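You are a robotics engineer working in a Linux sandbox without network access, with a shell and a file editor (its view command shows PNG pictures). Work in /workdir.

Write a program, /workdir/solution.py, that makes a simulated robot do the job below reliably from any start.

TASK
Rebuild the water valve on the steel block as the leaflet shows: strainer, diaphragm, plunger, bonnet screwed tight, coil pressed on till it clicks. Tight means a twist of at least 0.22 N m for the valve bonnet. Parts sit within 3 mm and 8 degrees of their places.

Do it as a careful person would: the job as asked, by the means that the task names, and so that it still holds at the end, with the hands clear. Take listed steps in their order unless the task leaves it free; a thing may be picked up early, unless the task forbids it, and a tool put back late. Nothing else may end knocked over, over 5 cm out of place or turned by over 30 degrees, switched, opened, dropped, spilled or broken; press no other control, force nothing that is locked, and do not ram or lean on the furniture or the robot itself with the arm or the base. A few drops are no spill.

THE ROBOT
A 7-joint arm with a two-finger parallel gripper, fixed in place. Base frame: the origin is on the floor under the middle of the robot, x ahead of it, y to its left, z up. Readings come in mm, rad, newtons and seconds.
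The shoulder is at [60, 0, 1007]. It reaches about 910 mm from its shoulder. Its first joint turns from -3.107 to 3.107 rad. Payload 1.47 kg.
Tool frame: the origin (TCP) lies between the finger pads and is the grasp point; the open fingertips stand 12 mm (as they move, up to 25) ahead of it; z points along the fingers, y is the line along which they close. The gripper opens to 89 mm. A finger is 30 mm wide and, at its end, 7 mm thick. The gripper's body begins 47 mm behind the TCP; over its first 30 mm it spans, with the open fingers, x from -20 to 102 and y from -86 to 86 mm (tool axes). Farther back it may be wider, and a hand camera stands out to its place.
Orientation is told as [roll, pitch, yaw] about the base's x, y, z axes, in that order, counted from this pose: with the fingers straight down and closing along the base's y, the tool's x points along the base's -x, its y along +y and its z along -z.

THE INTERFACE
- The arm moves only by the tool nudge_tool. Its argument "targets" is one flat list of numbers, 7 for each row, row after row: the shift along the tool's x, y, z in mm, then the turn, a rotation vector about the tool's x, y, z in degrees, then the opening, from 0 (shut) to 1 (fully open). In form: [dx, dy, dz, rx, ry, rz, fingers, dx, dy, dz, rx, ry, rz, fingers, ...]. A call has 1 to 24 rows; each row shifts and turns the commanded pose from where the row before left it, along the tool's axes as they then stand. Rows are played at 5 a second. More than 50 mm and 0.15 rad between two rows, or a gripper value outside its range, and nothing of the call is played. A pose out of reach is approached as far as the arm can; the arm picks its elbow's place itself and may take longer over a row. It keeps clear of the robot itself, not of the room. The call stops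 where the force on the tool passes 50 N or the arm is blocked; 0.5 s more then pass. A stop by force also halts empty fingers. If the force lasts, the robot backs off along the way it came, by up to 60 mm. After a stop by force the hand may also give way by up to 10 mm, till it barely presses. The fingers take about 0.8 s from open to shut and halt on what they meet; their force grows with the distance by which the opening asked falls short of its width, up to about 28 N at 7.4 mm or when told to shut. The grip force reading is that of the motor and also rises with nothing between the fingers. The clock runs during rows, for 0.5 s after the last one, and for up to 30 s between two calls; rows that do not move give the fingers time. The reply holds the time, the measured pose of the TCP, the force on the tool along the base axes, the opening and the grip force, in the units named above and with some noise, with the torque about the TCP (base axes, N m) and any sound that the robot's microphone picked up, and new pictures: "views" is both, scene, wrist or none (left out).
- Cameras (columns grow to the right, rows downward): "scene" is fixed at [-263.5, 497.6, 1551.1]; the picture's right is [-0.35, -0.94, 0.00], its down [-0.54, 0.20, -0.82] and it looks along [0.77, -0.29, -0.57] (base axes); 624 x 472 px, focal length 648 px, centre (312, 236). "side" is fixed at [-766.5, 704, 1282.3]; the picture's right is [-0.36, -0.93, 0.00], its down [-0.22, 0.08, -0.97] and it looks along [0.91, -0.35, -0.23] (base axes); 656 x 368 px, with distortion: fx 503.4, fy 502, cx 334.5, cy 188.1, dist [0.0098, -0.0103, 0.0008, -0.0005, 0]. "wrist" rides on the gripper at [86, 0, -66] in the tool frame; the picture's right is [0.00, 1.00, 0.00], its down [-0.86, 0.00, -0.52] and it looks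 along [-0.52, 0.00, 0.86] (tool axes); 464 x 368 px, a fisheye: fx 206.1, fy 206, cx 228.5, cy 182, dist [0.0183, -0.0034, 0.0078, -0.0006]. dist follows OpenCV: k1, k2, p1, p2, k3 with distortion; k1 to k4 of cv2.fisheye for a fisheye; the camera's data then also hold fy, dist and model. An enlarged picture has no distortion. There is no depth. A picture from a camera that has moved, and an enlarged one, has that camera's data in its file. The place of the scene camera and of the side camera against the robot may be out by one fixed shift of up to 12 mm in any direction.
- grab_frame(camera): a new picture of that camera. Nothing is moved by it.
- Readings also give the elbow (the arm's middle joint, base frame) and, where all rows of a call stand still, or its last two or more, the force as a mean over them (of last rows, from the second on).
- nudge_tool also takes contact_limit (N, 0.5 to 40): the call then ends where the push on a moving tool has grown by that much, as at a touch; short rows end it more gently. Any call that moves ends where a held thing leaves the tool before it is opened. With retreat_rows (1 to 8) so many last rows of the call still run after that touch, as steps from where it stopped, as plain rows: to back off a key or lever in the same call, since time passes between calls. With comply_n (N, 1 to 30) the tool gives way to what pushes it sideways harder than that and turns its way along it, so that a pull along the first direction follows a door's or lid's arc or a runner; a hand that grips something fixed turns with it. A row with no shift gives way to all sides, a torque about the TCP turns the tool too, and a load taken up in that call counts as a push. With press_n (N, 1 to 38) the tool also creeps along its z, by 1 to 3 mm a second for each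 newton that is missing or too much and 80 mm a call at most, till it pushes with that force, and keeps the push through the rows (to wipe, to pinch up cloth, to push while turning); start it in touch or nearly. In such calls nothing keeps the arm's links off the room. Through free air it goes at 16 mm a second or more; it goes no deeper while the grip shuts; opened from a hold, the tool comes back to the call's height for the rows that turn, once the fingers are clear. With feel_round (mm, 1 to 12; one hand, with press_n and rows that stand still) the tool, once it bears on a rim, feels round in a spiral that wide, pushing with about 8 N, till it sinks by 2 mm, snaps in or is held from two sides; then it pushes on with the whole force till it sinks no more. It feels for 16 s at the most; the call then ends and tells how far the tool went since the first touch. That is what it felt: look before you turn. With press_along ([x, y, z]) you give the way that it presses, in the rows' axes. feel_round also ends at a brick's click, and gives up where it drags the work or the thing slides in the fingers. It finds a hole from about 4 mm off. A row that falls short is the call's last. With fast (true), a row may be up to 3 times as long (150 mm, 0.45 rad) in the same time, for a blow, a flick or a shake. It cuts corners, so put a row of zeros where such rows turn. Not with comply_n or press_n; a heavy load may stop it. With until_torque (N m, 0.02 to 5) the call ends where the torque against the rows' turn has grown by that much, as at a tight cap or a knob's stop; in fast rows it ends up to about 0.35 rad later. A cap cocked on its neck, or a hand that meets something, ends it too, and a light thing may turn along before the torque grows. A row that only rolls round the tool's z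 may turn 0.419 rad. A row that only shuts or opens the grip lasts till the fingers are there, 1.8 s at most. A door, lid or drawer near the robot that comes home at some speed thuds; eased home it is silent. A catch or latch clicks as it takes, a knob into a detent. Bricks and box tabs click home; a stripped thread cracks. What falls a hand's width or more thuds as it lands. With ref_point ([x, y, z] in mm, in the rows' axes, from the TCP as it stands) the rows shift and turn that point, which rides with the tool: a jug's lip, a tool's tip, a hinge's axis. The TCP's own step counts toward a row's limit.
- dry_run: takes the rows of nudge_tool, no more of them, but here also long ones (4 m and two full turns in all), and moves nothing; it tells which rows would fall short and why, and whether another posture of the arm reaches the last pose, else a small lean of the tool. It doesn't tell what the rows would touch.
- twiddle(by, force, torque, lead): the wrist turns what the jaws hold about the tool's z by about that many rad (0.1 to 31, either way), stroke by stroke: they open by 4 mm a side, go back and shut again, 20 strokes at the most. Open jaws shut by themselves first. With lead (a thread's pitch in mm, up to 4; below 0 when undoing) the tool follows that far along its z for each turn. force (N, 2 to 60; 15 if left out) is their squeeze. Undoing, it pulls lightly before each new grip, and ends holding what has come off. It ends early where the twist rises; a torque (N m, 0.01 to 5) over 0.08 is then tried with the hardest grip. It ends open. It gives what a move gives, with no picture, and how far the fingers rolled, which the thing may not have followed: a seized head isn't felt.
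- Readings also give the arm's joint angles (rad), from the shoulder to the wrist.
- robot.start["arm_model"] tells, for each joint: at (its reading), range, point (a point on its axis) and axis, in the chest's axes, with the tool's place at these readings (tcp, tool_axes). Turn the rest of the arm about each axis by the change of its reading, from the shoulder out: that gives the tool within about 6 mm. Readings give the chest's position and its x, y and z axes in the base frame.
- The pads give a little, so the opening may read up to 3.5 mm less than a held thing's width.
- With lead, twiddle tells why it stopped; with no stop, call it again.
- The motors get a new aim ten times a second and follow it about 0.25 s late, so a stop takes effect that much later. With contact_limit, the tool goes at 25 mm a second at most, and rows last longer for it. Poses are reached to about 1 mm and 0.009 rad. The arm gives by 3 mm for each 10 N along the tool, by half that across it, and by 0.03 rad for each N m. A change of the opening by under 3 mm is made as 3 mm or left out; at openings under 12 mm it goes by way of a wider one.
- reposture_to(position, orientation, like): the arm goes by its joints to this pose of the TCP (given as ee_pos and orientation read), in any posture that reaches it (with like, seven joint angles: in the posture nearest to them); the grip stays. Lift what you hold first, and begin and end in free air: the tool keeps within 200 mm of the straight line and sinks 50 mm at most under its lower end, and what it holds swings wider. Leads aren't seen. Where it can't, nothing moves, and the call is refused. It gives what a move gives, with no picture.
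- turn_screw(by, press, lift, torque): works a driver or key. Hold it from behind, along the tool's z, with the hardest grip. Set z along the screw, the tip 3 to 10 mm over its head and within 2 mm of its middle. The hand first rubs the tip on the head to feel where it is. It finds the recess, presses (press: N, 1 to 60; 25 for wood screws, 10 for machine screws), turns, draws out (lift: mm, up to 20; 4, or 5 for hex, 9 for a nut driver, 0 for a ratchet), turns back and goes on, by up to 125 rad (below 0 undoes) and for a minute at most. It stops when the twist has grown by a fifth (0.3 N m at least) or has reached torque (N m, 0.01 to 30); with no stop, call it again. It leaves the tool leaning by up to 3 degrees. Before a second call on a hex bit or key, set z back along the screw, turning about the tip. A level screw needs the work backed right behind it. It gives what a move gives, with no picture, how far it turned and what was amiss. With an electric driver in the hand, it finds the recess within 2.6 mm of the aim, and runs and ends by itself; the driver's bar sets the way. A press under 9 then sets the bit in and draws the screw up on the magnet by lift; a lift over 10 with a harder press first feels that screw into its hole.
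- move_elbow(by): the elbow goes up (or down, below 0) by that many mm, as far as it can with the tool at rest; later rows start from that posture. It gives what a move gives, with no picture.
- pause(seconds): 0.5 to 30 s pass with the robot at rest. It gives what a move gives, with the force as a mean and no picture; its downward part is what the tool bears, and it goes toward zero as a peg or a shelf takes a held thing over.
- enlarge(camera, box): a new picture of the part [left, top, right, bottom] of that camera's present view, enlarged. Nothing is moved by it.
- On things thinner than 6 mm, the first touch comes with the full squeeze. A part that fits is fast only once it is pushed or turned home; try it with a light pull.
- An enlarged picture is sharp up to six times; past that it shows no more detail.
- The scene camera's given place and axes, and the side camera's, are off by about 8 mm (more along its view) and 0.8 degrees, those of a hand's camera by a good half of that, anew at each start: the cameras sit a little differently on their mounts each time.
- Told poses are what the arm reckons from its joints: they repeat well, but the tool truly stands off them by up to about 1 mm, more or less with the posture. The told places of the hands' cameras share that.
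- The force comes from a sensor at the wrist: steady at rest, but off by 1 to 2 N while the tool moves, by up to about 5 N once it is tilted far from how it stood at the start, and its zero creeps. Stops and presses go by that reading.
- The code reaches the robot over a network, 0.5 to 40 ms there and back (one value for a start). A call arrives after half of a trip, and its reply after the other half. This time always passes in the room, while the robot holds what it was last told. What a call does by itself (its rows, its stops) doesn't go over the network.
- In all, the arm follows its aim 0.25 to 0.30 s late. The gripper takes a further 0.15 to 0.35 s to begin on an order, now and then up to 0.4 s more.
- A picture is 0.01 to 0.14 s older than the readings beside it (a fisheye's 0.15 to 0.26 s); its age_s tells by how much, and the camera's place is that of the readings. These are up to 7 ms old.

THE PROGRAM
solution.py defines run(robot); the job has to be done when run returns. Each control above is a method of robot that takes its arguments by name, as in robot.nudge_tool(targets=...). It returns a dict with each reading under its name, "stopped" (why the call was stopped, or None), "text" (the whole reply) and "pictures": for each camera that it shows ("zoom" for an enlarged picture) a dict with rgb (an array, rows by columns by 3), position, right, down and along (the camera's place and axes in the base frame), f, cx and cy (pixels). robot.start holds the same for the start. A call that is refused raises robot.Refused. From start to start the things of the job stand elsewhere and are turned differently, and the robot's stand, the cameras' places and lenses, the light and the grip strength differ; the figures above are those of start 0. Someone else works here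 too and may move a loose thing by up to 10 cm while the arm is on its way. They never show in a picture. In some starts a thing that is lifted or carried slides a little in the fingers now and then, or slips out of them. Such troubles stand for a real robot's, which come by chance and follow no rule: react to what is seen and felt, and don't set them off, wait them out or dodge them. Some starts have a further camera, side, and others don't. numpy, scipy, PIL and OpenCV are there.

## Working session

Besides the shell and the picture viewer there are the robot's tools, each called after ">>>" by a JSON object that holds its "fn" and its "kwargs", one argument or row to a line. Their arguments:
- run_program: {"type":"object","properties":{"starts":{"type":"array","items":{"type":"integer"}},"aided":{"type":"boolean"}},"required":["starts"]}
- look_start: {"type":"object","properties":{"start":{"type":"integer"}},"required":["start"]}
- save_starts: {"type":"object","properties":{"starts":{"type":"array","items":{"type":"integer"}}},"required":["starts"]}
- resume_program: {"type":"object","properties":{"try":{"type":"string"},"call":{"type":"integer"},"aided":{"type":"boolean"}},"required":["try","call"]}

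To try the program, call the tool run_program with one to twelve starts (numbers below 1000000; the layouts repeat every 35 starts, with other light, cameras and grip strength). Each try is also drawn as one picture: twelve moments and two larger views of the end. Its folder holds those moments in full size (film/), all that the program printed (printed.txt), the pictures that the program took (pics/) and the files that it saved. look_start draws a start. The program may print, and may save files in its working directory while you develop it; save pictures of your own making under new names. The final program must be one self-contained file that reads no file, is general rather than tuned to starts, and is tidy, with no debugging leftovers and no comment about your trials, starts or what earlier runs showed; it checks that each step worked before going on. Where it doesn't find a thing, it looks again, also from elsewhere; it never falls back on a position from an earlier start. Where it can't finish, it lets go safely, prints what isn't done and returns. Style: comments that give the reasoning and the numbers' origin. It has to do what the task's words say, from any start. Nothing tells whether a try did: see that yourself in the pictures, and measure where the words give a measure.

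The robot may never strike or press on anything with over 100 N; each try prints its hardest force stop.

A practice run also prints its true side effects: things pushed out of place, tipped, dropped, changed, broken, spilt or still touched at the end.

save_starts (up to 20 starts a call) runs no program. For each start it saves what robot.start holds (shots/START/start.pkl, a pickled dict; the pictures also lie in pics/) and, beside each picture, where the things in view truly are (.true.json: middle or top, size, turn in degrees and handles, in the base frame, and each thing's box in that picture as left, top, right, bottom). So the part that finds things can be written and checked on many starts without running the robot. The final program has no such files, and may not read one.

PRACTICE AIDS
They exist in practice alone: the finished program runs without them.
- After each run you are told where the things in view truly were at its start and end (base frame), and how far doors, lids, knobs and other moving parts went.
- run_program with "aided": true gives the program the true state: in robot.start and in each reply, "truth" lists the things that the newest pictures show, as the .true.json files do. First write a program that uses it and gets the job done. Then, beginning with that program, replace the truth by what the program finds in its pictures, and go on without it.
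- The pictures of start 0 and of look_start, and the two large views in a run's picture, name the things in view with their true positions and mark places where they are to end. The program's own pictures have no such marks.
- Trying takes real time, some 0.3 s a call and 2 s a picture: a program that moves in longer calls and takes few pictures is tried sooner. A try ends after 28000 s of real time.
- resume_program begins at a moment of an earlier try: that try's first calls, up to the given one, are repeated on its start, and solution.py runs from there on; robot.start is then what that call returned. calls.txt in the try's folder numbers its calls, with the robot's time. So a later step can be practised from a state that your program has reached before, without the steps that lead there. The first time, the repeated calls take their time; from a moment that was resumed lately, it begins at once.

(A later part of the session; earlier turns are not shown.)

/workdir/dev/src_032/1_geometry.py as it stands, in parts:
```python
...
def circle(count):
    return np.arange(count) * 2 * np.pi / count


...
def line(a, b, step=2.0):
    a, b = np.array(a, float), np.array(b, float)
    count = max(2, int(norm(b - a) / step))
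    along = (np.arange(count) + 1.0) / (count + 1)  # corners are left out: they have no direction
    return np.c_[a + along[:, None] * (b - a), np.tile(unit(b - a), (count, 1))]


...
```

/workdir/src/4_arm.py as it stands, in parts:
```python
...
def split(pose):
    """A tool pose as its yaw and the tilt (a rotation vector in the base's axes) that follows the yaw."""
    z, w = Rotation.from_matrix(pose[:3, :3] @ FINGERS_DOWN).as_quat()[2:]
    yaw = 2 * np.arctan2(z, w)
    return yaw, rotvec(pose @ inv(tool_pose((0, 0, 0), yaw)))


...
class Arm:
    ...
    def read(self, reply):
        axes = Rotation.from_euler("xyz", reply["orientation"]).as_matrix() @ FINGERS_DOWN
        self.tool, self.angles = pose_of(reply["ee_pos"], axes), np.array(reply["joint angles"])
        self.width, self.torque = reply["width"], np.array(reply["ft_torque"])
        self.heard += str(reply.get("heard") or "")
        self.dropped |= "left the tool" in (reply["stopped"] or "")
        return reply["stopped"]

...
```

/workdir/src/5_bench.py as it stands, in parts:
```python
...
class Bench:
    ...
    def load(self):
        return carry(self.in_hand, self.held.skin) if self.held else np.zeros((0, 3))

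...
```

>>> {"fn": "run_program", "kwargs": {
  "starts": [85,96,99,60,97,2,104,4,138,72,29,1],
  "aided": true
}}

```text
start 85: the program ran to its end; ended at 538 s after 472 calls; force stops 0; side effects: none; picture: runs/041_start85/film.png
truly, at the start (base frame, mm): water valve body middle [629.0, 255.0, 778.0], turned 65.0 degrees; inlet strainer middle [466.0, 352.0, 771.0], turned -72.0 degrees; valve diaphragm middle [396.0, 331.0, 768.0], turned -74.0 degrees; valve plunger middle [335.0, 260.0, 772.0], turned -63.0 degrees; valve bonnet middle [457.0, 275.0, 781.0], turned -9.0 degrees; solenoid coil middle [342.0, 305.0, 772.0], turned -157.0 degrees; valve parts board middle [413.0, 316.0, 757.0], turned -166.0 degrees; water valve leaflet middle [619.0, 32.0, 883.0], turned -179.0 degrees
truly, at the end (base frame, mm): water valve body middle [628.0, 256.0, 778.0], turned 66.0 degrees; inlet strainer middle [610.0, 217.0, 805.0], turned -114.0 degrees; valve diaphragm middle [636.0, 274.0, 804.0], turned -85.0 degrees; valve plunger middle [636.0, 275.0, 821.0], turned -61.0 degrees; valve bonnet middle [636.0, 274.0, 822.0], turned 23.0 degrees; solenoid coil middle [342.0, 305.0, 772.0], turned -157.0 degrees; water valve leaflet middle [619.0, 32.0, 883.0], turned -179.0 degrees; valve parts board middle [413.0, 316.0, 757.0], turned -166.0 degrees; dirty plate middle [665.0, 170.0, 516.0], turned 40.0 degrees; lower dishwasher rack middle [785.0, 50.0, 541.0], turned -90.0 degrees
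truly, parts that move: pizza box left lid wing turns from 90 (shut) to 0 (open) degrees: 0 at the start, 0 to 0 on the way, 0 at the end; pizza box lid turns from 90 (shut) to 0 (open) degrees: 0 at the start, 0 to 0 on the way, 0 at the end; pizza box lid flap turns from 90 (shut) to 0 (open) degrees: 0 at the start, 0 to 0 on the way, 0 at the end
MOVED [118] diaphragm [396.0, 331.0, 768.0] -> [463.0, 322.0, 768.0] t0 tcp [391.8, 328.2, 812.4]
fit the diaphragm: the diaphragm is not where it was
MOVED [142] bonnet [457.0, 275.0, 781.0] -> [456.0, 270.0, 780.0] t90 tcp [461.3, 318.4, 796.0]
MOVED [144] bonnet [456.0, 270.0, 780.0] -> [458.0, 283.0, 781.0] t90 tcp [461.3, 318.5, 812.6]
VARIANT (46, 13, 0)
END 1167.0
Stopped: experiment over. Not done: screw the bonnet tight, fit the coil, press the coil home, check the result, take the hand away.
real 625.8535537719727 robot 537.5

start 96: the program ran to its end; ended at 635 s after 610 calls; force stops 0; side effects: none; picture: runs/041_start96/film.png
truly, at the start (base frame, mm): water valve body middle [684.0, 205.0, 778.0], turned 91.0 degrees; inlet strainer middle [500.0, 323.0, 759.0], turned 176.0 degrees; valve diaphragm middle [493.0, 255.0, 768.0], turned 174.0 degrees; valve plunger middle [409.0, 290.0, 772.0], turned 39.0 degrees; valve bonnet middle [491.0, 193.0, 781.0], turned 31.0 degrees; solenoid coil middle [424.0, 218.0, 772.0], turned 173.0 degrees; water valve leaflet middle [626.0, -15.0, 883.0], turned -174.0 degrees; valve parts board middle [490.0, 221.0, 757.0], turned 174.0 degrees; carrot top middle [447.0, -218.0, 762.0], turned -150.0 degrees; lemon peel middle [485.0, -240.0, 763.0], turned 90.0 degrees; scrap saucer middle [460.0, -240.0, 760.0], turned 0.0 degrees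; celery stub middle [448.0, -260.0, 762.0], turned -30.0 degrees
truly, at the end (base frame, mm): water valve body middle [683.0, 204.0, 778.0], turned 89.0 degrees; inlet strainer middle [681.0, 161.0, 805.0], turned -91.0 degrees; valve diaphragm middle [683.0, 224.0, 804.0], turned 167.0 degrees; valve plunger middle [684.0, 224.0, 821.0], turned 25.0 degrees; valve bonnet middle [683.0, 223.0, 822.0], turned 90.0 degrees; solenoid coil middle [424.0, 218.0, 772.0], turned 173.0 degrees; valve parts board middle [490.0, 221.0, 757.0], turned 174.0 degrees; water valve leaflet middle [626.0, -15.0, 883.0], turned -174.0 degrees; lower dishwasher rack middle [835.0, 0.0, 541.0], turned -90.0 degrees
truly, parts that move: spray bottle trigger turns from 0 (shut) to 20 (open) degrees: -0 at the start, -0 to -0 on the way, -0 at the end; pizza box left lid wing turns from 90 (shut) to 0 (open) degrees: 0 at the start, 0 to 0 on the way, 0 at the end; pizza box lid turns from 90 (shut) to 0 (open) degrees: 0 at the start, 0 to 0 on the way, 0 at the end; pizza box lid flap turns from 90 (shut) to 0 (open) degrees: 0 at the start, 0 to 0 on the way, 0 at the end; pizza box left back ear turns from 90 (shut) to 0 (open) degrees: 0 at the start, 0 to 0 on the way, 0 at the end
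fit the bonnet: the move was stopped (stopped in row 4: the held thing left the tool; the commanded pose is now the measured one)
VARIANT (46, 8, 0)
END 1167.0
Stopped: experiment over. Not done: screw the bonnet tight, fit the coil, press the coil home, check the result, take the hand away.
real 838.8733446598053 robot 634.6

start 99: the program ran to its end; ended at 665 s after 718 calls; force stops 0; side effects: none; picture: runs/041_start99/film.png
truly, at the start (base frame, mm): water valve body middle [708.0, 206.0, 778.0], turned 129.0 degrees; inlet strainer middle [554.0, 236.0, 771.0], turned 172.0 degrees; valve diaphragm middle [492.0, 245.0, 768.0], turned 172.0 degrees; valve plunger middle [395.0, 169.0, 772.0], turned 164.0 degrees; valve bonnet middle [528.0, 177.0, 786.0], turned 172.0 degrees; solenoid coil middle [464.0, 199.0, 772.0], turned 105.0 degrees; valve parts board middle [487.0, 212.0, 757.0], turned 172.0 degrees; water valve leaflet middle [676.0, -16.0, 883.0], turned -179.0 degrees
truly, at the end (base frame, mm): water valve body middle [701.0, 206.0, 778.0], turned 104.0 degrees; inlet strainer middle [711.0, 165.0, 805.0], turned 104.0 degrees; valve diaphragm middle [696.0, 225.0, 804.0], turned 133.0 degrees; valve plunger middle [696.0, 225.0, 821.0], turned 144.0 degrees; valve bonnet middle [696.0, 225.0, 822.0], turned 34.0 degrees; solenoid coil middle [464.0, 199.0, 772.0], turned 105.0 degrees; water valve leaflet middle [676.0, -16.0, 883.0], turned -179.0 degrees; valve parts board middle [487.0, 212.0, 757.0], turned 172.0 degrees; dirty plate middle [771.0, 116.0, 516.0], turned 39.0 degrees
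truly, parts that move: pizza box left lid wing turns from 90 (shut) to 0 (open) degrees: 0 at the start, 0 to 0 on the way, 0 at the end; pizza box lid turns from 90 (shut) to 0 (open) degrees: 0 at the start, 0 to 0 on the way, 0 at the end; pizza box lid flap turns from 90 (shut) to 0 (open) degrees: 0 at the start, 0 to 0 on the way, 0 at the end; spray bottle trigger turns from 0 (shut) to 20 (open) degrees: -0 at the start, -0 to -0 on the way, -0 at the end
VARIANT (46, 8, 0)
screw the bonnet tight: row 1 steps farther than a row can; nothing moved
oses[-1])@self.tool
    ~~~~~^^^^^^^^^^^^
  File "solution.py", line 789, in move
    stopped = self.play(poses + poses[-1:] * 2)
  File "solution.py", line 781, in play
    stopped = self.read(self.robot.nudge_tool(targets=[float(x) for x in rows], **limits))
                        ~~~~~~~~~~~~~~~~~~~~~^^^^^^^^^^^^^^^^^^^^^^^^^^^^^^^^^^^^^^^^^^^^
  File "solution.py", line 2058, in g
    r=f(**k); _old=dict(_T); _truth(r); s.t=r.get('t',s.t)
           ~~~~~~~~~~~~^^
Refused: row 1 steps farther than a row can; nothing moved

VARIANT (46, 8, 0)
END 44.0
Stopped: experiment over. Not done: screw the bonnet tight, fit the coil, press the coil home, check the result, take the hand away.
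real 895.3750636577606 robot 664.6

start 60: the program ran to its end; ended at 654 s after 571 calls; force stops 0; side effects: none; picture: runs/041_start60/film.png
truly, at the start (base frame, mm): water valve body middle [311.0, 561.0, 778.0], turned 74.0 degrees; inlet strainer middle [339.0, 407.0, 771.0], turned -96.0 degrees; valve diaphragm middle [333.0, 357.0, 768.0], turned -50.0 degrees; valve plunger middle [344.0, 314.0, 772.0], turned -32.0 degrees; valve bonnet middle [403.0, 363.0, 781.0], turned -137.0 degrees; solenoid coil middle [340.0, 262.0, 773.0], turned -126.0 degrees
truly, at the end (base frame, mm): water valve body middle [356.0, 589.0, 778.0], turned 69.0 degrees; inlet strainer middle [341.0, 549.0, 805.0], turned 68.0 degrees; valve diaphragm middle [364.0, 608.0, 804.0], turned -62.0 degrees; valve plunger middle [364.0, 608.0, 821.0], turned -48.0 degrees; valve bonnet middle [364.0, 607.0, 822.0], turned -12.0 degrees; solenoid coil middle [341.0, 263.0, 773.0], turned -122.0 degrees; water valve leaflet middle [619.0, 524.0, 883.0], turned -86.0 degrees; valve parts board middle [366.0, 342.0, 757.0], turned -96.0 degrees
truly, parts that move: pizza box lid flap turns from 90 (shut) to 0 (open) degrees: 0 at the start, 0 to 0 on the way, 0 at the end
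MOVED [39] body [311.0, 561.0, 778.0] -> [354.0, 593.0, 778.0] t0 tcp [335.0, 459.6, 854.0]
find the valve and the parts: the valve is not where it was
VARIANT (46, 8, 0)
END 1211.0
Stopped: experiment over. Not done: screw the bonnet tight, fit the coil, press the coil home, check the result, take the hand away.
real 815.2143270969391 robot 654.0

start 97: the program ran to its end; ended at 616 s after 597 calls; force stops 0; side effects: none; picture: runs/041_start97/film.png
truly, at the start (base frame, mm): water valve body middle [669.0, 195.0, 778.0], turned -6.0 degrees; inlet strainer middle [507.0, 264.0, 771.0], turned -180.0 degrees; valve diaphragm middle [445.0, 264.0, 768.0], turned 180.0 degrees; valve plunger middle [335.0, 189.0, 764.0], turned 116.0 degrees; valve bonnet middle [490.0, 202.0, 786.0], turned 180.0 degrees; solenoid coil middle [411.0, 194.0, 772.0], turned -66.0 degrees; valve parts board middle [445.0, 230.0, 757.0], turned -180.0 degrees; water valve leaflet middle [635.0, -16.0, 883.0], turned 175.0 degrees
truly, at the end (base frame, mm): water valve body middle [667.0, 197.0, 778.0], turned -10.0 degrees; inlet strainer middle [626.0, 204.0, 805.0], turned 169.0 degrees; valve diaphragm middle [687.0, 193.0, 804.0], turned 167.0 degrees; valve plunger middle [688.0, 194.0, 821.0], turned 102.0 degrees; valve bonnet middle [687.0, 193.0, 822.0], turned 62.0 degrees; solenoid coil middle [411.0, 194.0, 772.0], turned -66.0 degrees; water valve leaflet middle [635.0, -16.0, 883.0], turned 175.0 degrees; valve parts board middle [445.0, 230.0, 757.0], turned -180.0 degrees; dirty plate middle [715.0, 120.0, 516.0], turned 40.0 degrees; lower dishwasher rack middle [835.0, 0.0, 541.0], turned -90.0 degrees
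truly, parts that move: pizza box left lid wing turns from 90 (shut) to 0 (open) degrees: 0 at the start, 0 to 0 on the way, 0 at the end; pizza box lid flap turns from 90 (shut) to 0 (open) degrees: 0 at the start, 0 to 0 on the way, 0 at the end; pizza box lid turns from 90 (shut) to 0 (open) degrees: 0 at the start, 0 to 0 on the way, 0 at the end; spray bottle trigger turns from 0 (shut) to 20 (open) degrees: -0 at the start, -0 to -0 on the way, -0 at the end
find the valve and the parts: there are too few clear views of the valve
VARIANT (46, 8, 0)
END 1189.0
Stopped: experiment over. Not done: screw the bonnet tight, fit the coil, press the coil home, check the result, take the hand away.
real 854.1700310707092 robot 616.3

start 2: the program ran to its end; ended at 491 s after 426 calls; force stops 0; side effects: none; picture: runs/041_start2/film.png
truly, at the start (base frame, mm): water valve body middle [614.0, 325.0, 778.0], turned 103.0 degrees; inlet strainer middle [540.0, -11.0, 763.0], turned -176.0 degrees; valve diaphragm middle [611.0, 79.0, 768.0], turned -92.0 degrees; valve plunger middle [610.0, 19.0, 772.0], turned -92.0 degrees; valve bonnet middle [674.0, 122.0, 786.0], turned -92.0 degrees; solenoid coil middle [646.0, 5.0, 772.0], turned 5.0 degrees
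truly, at the end (base frame, mm): water valve body middle [611.0, 325.0, 778.0], turned 101.0 degrees; inlet strainer middle [619.0, 284.0, 805.0], turned 101.0 degrees; valve diaphragm middle [607.0, 345.0, 804.0], turned -92.0 degrees; valve plunger middle [607.0, 345.0, 821.0], turned -94.0 degrees; valve bonnet middle [607.0, 345.0, 822.0], turned -160.0 degrees; solenoid coil middle [646.0, 5.0, 772.0], turned 5.0 degrees; water valve leaflet middle [875.0, 277.0, 883.0], turned -87.0 degrees; valve parts board middle [645.0, 78.0, 757.0], turned -92.0 degrees
truly, parts that move: pizza box lid flap turns from 90 (shut) to 0 (open) degrees: 0 at the start, 0 to 0 on the way, 0 at the end; pizza box left lid wing turns from 90 (shut) to 0 (open) degrees: 0 at the start, 0 to 0 on the way, 0 at the end; pizza box lid turns from 90 (shut) to 0 (open) degrees: 0 at the start, 0 to 0 on the way, 0 at the end
VARIANT (46, 13, 0)
END 1166.0
Stopped: experiment over. Not done: screw the bonnet tight, fit the coil, press the coil home, check the result, take the hand away.
real 585.6164524555206 robot 491.2

start 104: the program ran to its end; ended at 698 s after 666 calls; force stops 0; side effects: none; picture: runs/041_start104/film.png
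truly, at the start (base frame, mm): water valve body middle [728.0, 217.0, 778.0], turned 62.0 degrees; inlet strainer middle [373.0, 91.0, 759.0], turned 137.0 degrees; valve diaphragm middle [497.0, 217.0, 768.0], turned -177.0 degrees; valve plunger middle [420.0, 195.0, 772.0], turned 88.0 degrees; valve bonnet middle [545.0, 157.0, 786.0], turned -177.0 degrees; solenoid coil middle [460.0, 152.0, 772.0], turned -177.0 degrees; valve parts board middle [499.0, 183.0, 757.0], turned -177.0 degrees; water valve leaflet middle [671.0, -51.0, 883.0], turned -176.0 degrees
truly, at the end (base frame, mm): water valve body middle [717.0, 219.0, 778.0], turned 39.0 degrees; inlet strainer middle [685.0, 192.0, 805.0], turned -140.0 degrees; valve diaphragm middle [733.0, 231.0, 804.0], turned 104.0 degrees; valve plunger middle [733.0, 231.0, 821.0], turned 150.0 degrees; valve bonnet middle [733.0, 231.0, 822.0], turned 105.0 degrees; solenoid coil middle [460.0, 152.0, 772.0], turned -177.0 degrees; valve parts board middle [499.0, 183.0, 757.0], turned -177.0 degrees; water valve leaflet middle [671.0, -51.0, 883.0], turned -176.0 degrees
truly, parts that move: pizza box lid flap turns from 90 (shut) to 0 (open) degrees: 0 at the start, 0 to 0 on the way, 0 at the end
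VARIANT (46, 8, 0)
screw the bonnet tight: the valve is not where it was
VARIANT (46, 8, 0)
END 0.0
Stopped: experiment over. Not done: screw the bonnet tight, fit the coil, press the coil home, check the result, take the hand away.
real 855.4149484634399 robot 698.3

start 4: the program ran to its end; ended at 606 s after 598 calls; force stops 0; side effects: none; picture: runs/041_start4/film.png
truly, at the start (base frame, mm): water valve body middle [678.0, 272.0, 778.0], turned -163.0 degrees; inlet strainer middle [509.0, 339.0, 771.0], turned 176.0 degrees; valve diaphragm middle [447.0, 344.0, 768.0], turned 176.0 degrees; valve plunger middle [361.0, 272.0, 772.0], turned -85.0 degrees; valve bonnet middle [487.0, 279.0, 786.0], turned 176.0 degrees; solenoid coil middle [402.0, 285.0, 772.0], turned 176.0 degrees; carrot top middle [447.0, -168.0, 762.0], turned -150.0 degrees; scrap saucer middle [460.0, -190.0, 760.0], turned 0.0 degrees; celery stub middle [448.0, -210.0, 762.0], turned -30.0 degrees; lemon peel middle [485.0, -190.0, 763.0], turned 90.0 degrees; water valve leaflet middle [717.0, 40.0, 883.0], turned 170.0 degrees
truly, at the end (base frame, mm): water valve body middle [735.0, 290.0, 778.0], turned -164.0 degrees; inlet strainer middle [776.0, 302.0, 805.0], turned 17.0 degrees; valve diaphragm middle [716.0, 285.0, 804.0], turned 101.0 degrees; valve plunger middle [716.0, 285.0, 821.0], turned -12.0 degrees; valve bonnet middle [716.0, 285.0, 822.0], turned 129.0 degrees; solenoid coil middle [402.0, 284.0, 772.0], turned 176.0 degrees; water valve leaflet middle [717.0, 40.0, 883.0], turned 170.0 degrees; valve parts board middle [444.0, 310.0, 757.0], turned 176.0 degrees; dirty plate middle [715.0, 170.0, 516.0], turned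 40.0 degrees; lower dishwasher rack middle [835.0, 50.0, 541.0], turned -90.0 degrees
truly, parts that move: spray bottle trigger turns from 0 (shut) to 20 (open) degrees: -0 at the start, -0 to -0 on the way, -0 at the end; pizza box left lid wing turns from 90 (shut) to 0 (open) degrees: 0 at the start, 0 to 0 on the way, 0 at the end; pizza box lid flap turns from 90 (shut) to 0 (open) degrees: 0 at the start, 0 to 0 on the way, 0 at the end; pizza box lid turns from 90 (shut) to 0 (open) degrees: 0 at the start, 0 to 0 on the way, 0 at the end
MOVED [38] body [678.0, 272.0, 778.0] -> [729.0, 291.0, 778.0] t0 tcp [663.4, 202.8, 884.1]
MOVED [42] body [729.0, 291.0, 778.0] -> [739.0, 295.0, 778.0] t0 tcp [652.1, 228.8, 888.0]
find the valve and the parts: the valve is not where it was
VARIANT (46, 13, 0)
END 1200.0
Stopped: experiment over. Not done: screw the bonnet tight, fit the coil, press the coil home, check the result, take the hand away.
real 774.4300110340118 robot 606.4

start 138: the program ran to its end; ended at 676 s after 533 calls; force stops 0; side effects: none; picture: runs/041_start138/film.png
truly, at the start (base frame, mm): water valve body middle [631.0, 205.0, 778.0], turned -150.0 degrees; inlet strainer middle [450.0, 309.0, 771.0], turned -167.0 degrees; valve diaphragm middle [390.0, 295.0, 768.0], turned -167.0 degrees; valve plunger middle [330.0, 186.0, 772.0], turned 15.0 degrees; valve bonnet middle [423.0, 236.0, 781.0], turned 169.0 degrees; solenoid coil middle [365.0, 225.0, 772.0], turned -167.0 degrees; water valve leaflet middle [560.0, -20.0, 883.0], turned 175.0 degrees; carrot top middle [397.0, -218.0, 762.0], turned -150.0 degrees; scrap saucer middle [410.0, -240.0, 760.0], turned 0.0 degrees; lemon peel middle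 [435.0, -240.0, 763.0], turned 90.0 degrees; celery stub middle [398.0, -260.0, 762.0], turned -30.0 degrees; valve parts board middle [398.0, 262.0, 757.0], turned -167.0 degrees
truly, at the end (base frame, mm): water valve body middle [626.0, 211.0, 778.0], turned -159.0 degrees; inlet strainer middle [665.0, 226.0, 805.0], turned 22.0 degrees; valve diaphragm middle [607.0, 203.0, 804.0], turned 173.0 degrees; valve plunger middle [608.0, 203.0, 821.0], turned -5.0 degrees; valve bonnet middle [607.0, 203.0, 822.0], turned 140.0 degrees; solenoid coil middle [365.0, 225.0, 772.0], turned -167.0 degrees; water valve leaflet middle [560.0, -20.0, 883.0], turned 175.0 degrees; valve parts board middle [398.0, 262.0, 757.0], turned -167.0 degrees; lower dishwasher rack middle [785.0, 0.0, 541.0], turned -90.0 degrees
truly, parts that move: spray bottle trigger turns from 0 (shut) to 20 (open) degrees: -0 at the start, -0 to -0 on the way, -0 at the end; pizza box lid flap turns from 90 (shut) to 0 (open) degrees: 0 at the start, 0 to 0 on the way, 0 at the end; pizza box lid turns from 90 (shut) to 0 (open) degrees: 0 at the start, 0 to 0 on the way, 0 at the end; pizza box left lid wing turns from 90 (shut) to 0 (open) degrees: 0 at the start, 0 to 0 on the way, 0 at the end
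MOVED [138] bonnet [423.0, 236.0, 781.0] -> [410.0, 217.0, 775.0] t114 tcp [454.8, 309.8, 816.1]
fit the bonnet: the move was stopped (stopped in row 6: the held thing left the tool; the commanded pose is now the measured one)
VARIANT (46, 13, 0)
END 1175.0
Stopped: experiment over. Not done: screw the bonnet tight, fit the coil, press the coil home, check the result, take the hand away.
real 866.4259231090546 robot 676.0

start 72: the program ran to its end; ended at 599 s after 575 calls; force stops 0; side effects: none; picture: runs/041_start72/film.png
truly, at the start (base frame, mm): water valve body middle [614.0, 325.0, 778.0], turned 103.0 degrees; inlet strainer middle [540.0, -11.0, 763.0], turned -176.0 degrees; valve diaphragm middle [611.0, 79.0, 768.0], turned -92.0 degrees; valve plunger middle [610.0, 19.0, 772.0], turned -92.0 degrees; valve bonnet middle [674.0, 122.0, 786.0], turned -92.0 degrees; solenoid coil middle [646.0, 5.0, 772.0], turned 5.0 degrees; valve parts board middle [645.0, 78.0, 757.0], turned -92.0 degrees
truly, at the end (base frame, mm): water valve body middle [701.0, 291.0, 778.0], turned 102.0 degrees; inlet strainer middle [710.0, 249.0, 805.0], turned 102.0 degrees; valve diaphragm middle [697.0, 311.0, 804.0], turned -92.0 degrees; valve plunger middle [697.0, 311.0, 821.0], turned -91.0 degrees; valve bonnet middle [697.0, 310.0, 822.0], turned 173.0 degrees; solenoid coil middle [646.0, 5.0, 772.0], turned 5.0 degrees; water valve leaflet middle [875.0, 277.0, 883.0], turned -87.0 degrees; valve parts board middle [645.0, 78.0, 757.0], turned -92.0 degrees; dish sponge middle [1076.0, 406.0, 766.0]; carrot top middle [1068.0, 97.0, 762.0], turned -60.0 degrees; lemon peel middle [1090.0, 135.0, 763.0], turned -180.0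 degrees
truly, parts that move: pizza box left lid wing turns from 90 (shut) to 0 (open) degrees: 0 at the start, 0 to 0 on the way, 0 at the end
MOVED [41] body [614.0, 325.0, 778.0] -> [684.0, 296.0, 778.0] t0 tcp [639.9, 217.1, 849.4]
MOVED [42] body [684.0, 296.0, 778.0] -> [704.0, 289.0, 778.0] t0 tcp [640.2, 217.3, 849.9]
find the valve and the parts: the valve is not where it was
VARIANT (46, 13, 0)
END 1177.0
Stopped: experiment over. Not done: screw the bonnet tight, fit the coil, press the coil home, check the result, take the hand away.
real 794.1288516521454 robot 599.2

start 29: the program ran to its end; ended at 595 s after 581 calls; force stops 0; side effects: none; picture: runs/041_start29/film.png
truly, at the start (base frame, mm): water valve body middle [708.0, 206.0, 778.0], turned 129.0 degrees; inlet strainer middle [554.0, 236.0, 771.0], turned 172.0 degrees; valve diaphragm middle [492.0, 245.0, 768.0], turned 172.0 degrees; valve plunger middle [395.0, 169.0, 772.0], turned 164.0 degrees; valve bonnet middle [528.0, 177.0, 786.0], turned 172.0 degrees; solenoid coil middle [464.0, 199.0, 772.0], turned 105.0 degrees; carrot top middle [497.0, -218.0, 762.0], turned -150.0 degrees; celery stub middle [498.0, -260.0, 762.0], turned -30.0 degrees; scrap saucer middle [510.0, -240.0, 760.0], turned 0.0 degrees; lemon peel middle [535.0, -240.0, 763.0], turned 90.0 degrees; water valve leaflet middle [676.0, -16.0, 883.0], turned -179.0 degrees
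truly, at the end (base frame, mm): water valve body middle [706.0, 209.0, 778.0], turned 126.0 degrees; inlet strainer middle [732.0, 176.0, 805.0], turned 127.0 degrees; valve diaphragm middle [694.0, 225.0, 804.0], turned 154.0 degrees; valve plunger middle [695.0, 226.0, 821.0], turned 168.0 degrees; valve bonnet middle [694.0, 225.0, 822.0], turned 56.0 degrees; solenoid coil middle [475.0, 227.0, 772.0], turned 97.0 degrees; water valve leaflet middle [676.0, -16.0, 883.0], turned -179.0 degrees; valve parts board middle [487.0, 212.0, 757.0], turned 172.0 degrees
MOVED [248] coil [464.0, 199.0, 772.0] -> [475.0, 227.0, 772.0] t0 tcp [527.2, 178.7, 788.4]
VARIANT (46, 13, 0)
screw the bonnet tight: the fingers did not get the bonnet
VARIANT (46, 13, 0)
END 616.0
Stopped: experiment over. Not done: screw the bonnet tight, fit the coil, press the coil home, check the result, take the hand away.
real 810.4100866317749 robot 595.2

start 1: the program ran to its end; ended at 608 s after 610 calls; force stops 0; side effects: none; picture: runs/041_start1/film.png
truly, at the start (base frame, mm): water valve body middle [729.0, 97.0, 778.0], turned -161.0 degrees; inlet strainer middle [554.0, 133.0, 771.0], turned 171.0 degrees; valve diaphragm middle [418.0, 172.0, 768.0], turned -26.0 degrees; valve plunger middle [404.0, 131.0, 772.0], turned -61.0 degrees; valve bonnet middle [528.0, 75.0, 786.0], turned 171.0 degrees; solenoid coil middle [443.0, 87.0, 772.0], turned 171.0 degrees; valve parts board middle [487.0, 110.0, 757.0], turned 171.0 degrees
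truly, at the end (base frame, mm): water valve body middle [724.0, 99.0, 778.0], turned -167.0 degrees; inlet strainer middle [764.0, 108.0, 805.0], turned -168.0 degrees; valve diaphragm middle [704.0, 94.0, 804.0], turned -33.0 degrees; valve plunger middle [705.0, 95.0, 821.0], turned -72.0 degrees; valve bonnet middle [704.0, 94.0, 822.0], turned 52.0 degrees; solenoid coil middle [443.0, 87.0, 772.0], turned 171.0 degrees; water valve leaflet middle [699.0, -126.0, 883.0], turned -176.0 degrees; valve parts board middle [487.0, 110.0, 757.0], turned 171.0 degrees; lower dishwasher rack middle [885.0, -100.0, 541.0], turned -90.0 degrees; dish sponge middle [769.0, -336.0, 766.0]
fit the bonnet: the move was stopped (stopped in row 5: the held thing left the tool; the commanded pose is now the measured one)
VARIANT (46, 8, 0)
END 1195.0
Stopped: experiment over. Not done: screw the bonnet tight, fit the coil, press the coil home, check the result, take the hand away.
real 771.8927085399628 robot 607.5
```

```bash
cd /workdir; cat > dev/t61.py <<'E'
import pickle,glob,numpy as np,cv2,re,sys
fs=sorted(glob.glob('runs/%s_*/twist.pkl'%sys.argv[1])); H=150; W=1500
im=np.full((H*len(fs),W,3),255,np.uint8)
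for k,f in enumerate(fs):
    R=pickle.load(open(f,'rb')); y0=H*k+H-25; var=re.findall(r'VARIANT (.*)',open(f.replace('twist.pkl','dbg.txt')).read())[-1]
    cv2.putText(im,f.split('/')[1][4:]+' '+var,(3,H*k+14),0,.45,(0,0,0))
    for lv in 0,.3: cv2.line(im,(0,int(y0-lv*140)),(W,int(y0-lv*140)),(200,200,200))
    sx=min(8,W/(len(R)+1)); last=None; pt=None
    for i,r in enumerate(R):
        x=int(i*sx+4)
        if r['i']==0: cv2.line(im,(x,H*k),(x,H*k+H),(0,160,0)); last=None
        cv2.line(im,(x,y0),(x,int(y0-(r['T'][2]-r['zero'])*140)),(255,0,0),2)
        cv2.circle(im,(x,int(y0-60-(r['w']-44.5)*25)),1,(0,0,255),-1)
        if 'tot' in r:
            d='' if pt is None else f"{r['tot']-pt[0]:.0f}"; b='' if pt is None or r['body']==pt[1] else f"{pt[1]-r['body']:.0f}"; pt=r['tot'],r['body']
            cv2.putText(im,d,(x-10,y0+12),0,.36,(0,0,0)); cv2.putText(im,b,(x-10,y0+23),0,.36,(0,0,220))
cv2.imwrite('v/twist.png',im)
E
python3 dev/t61.py 041
```

```text
(no output)
```

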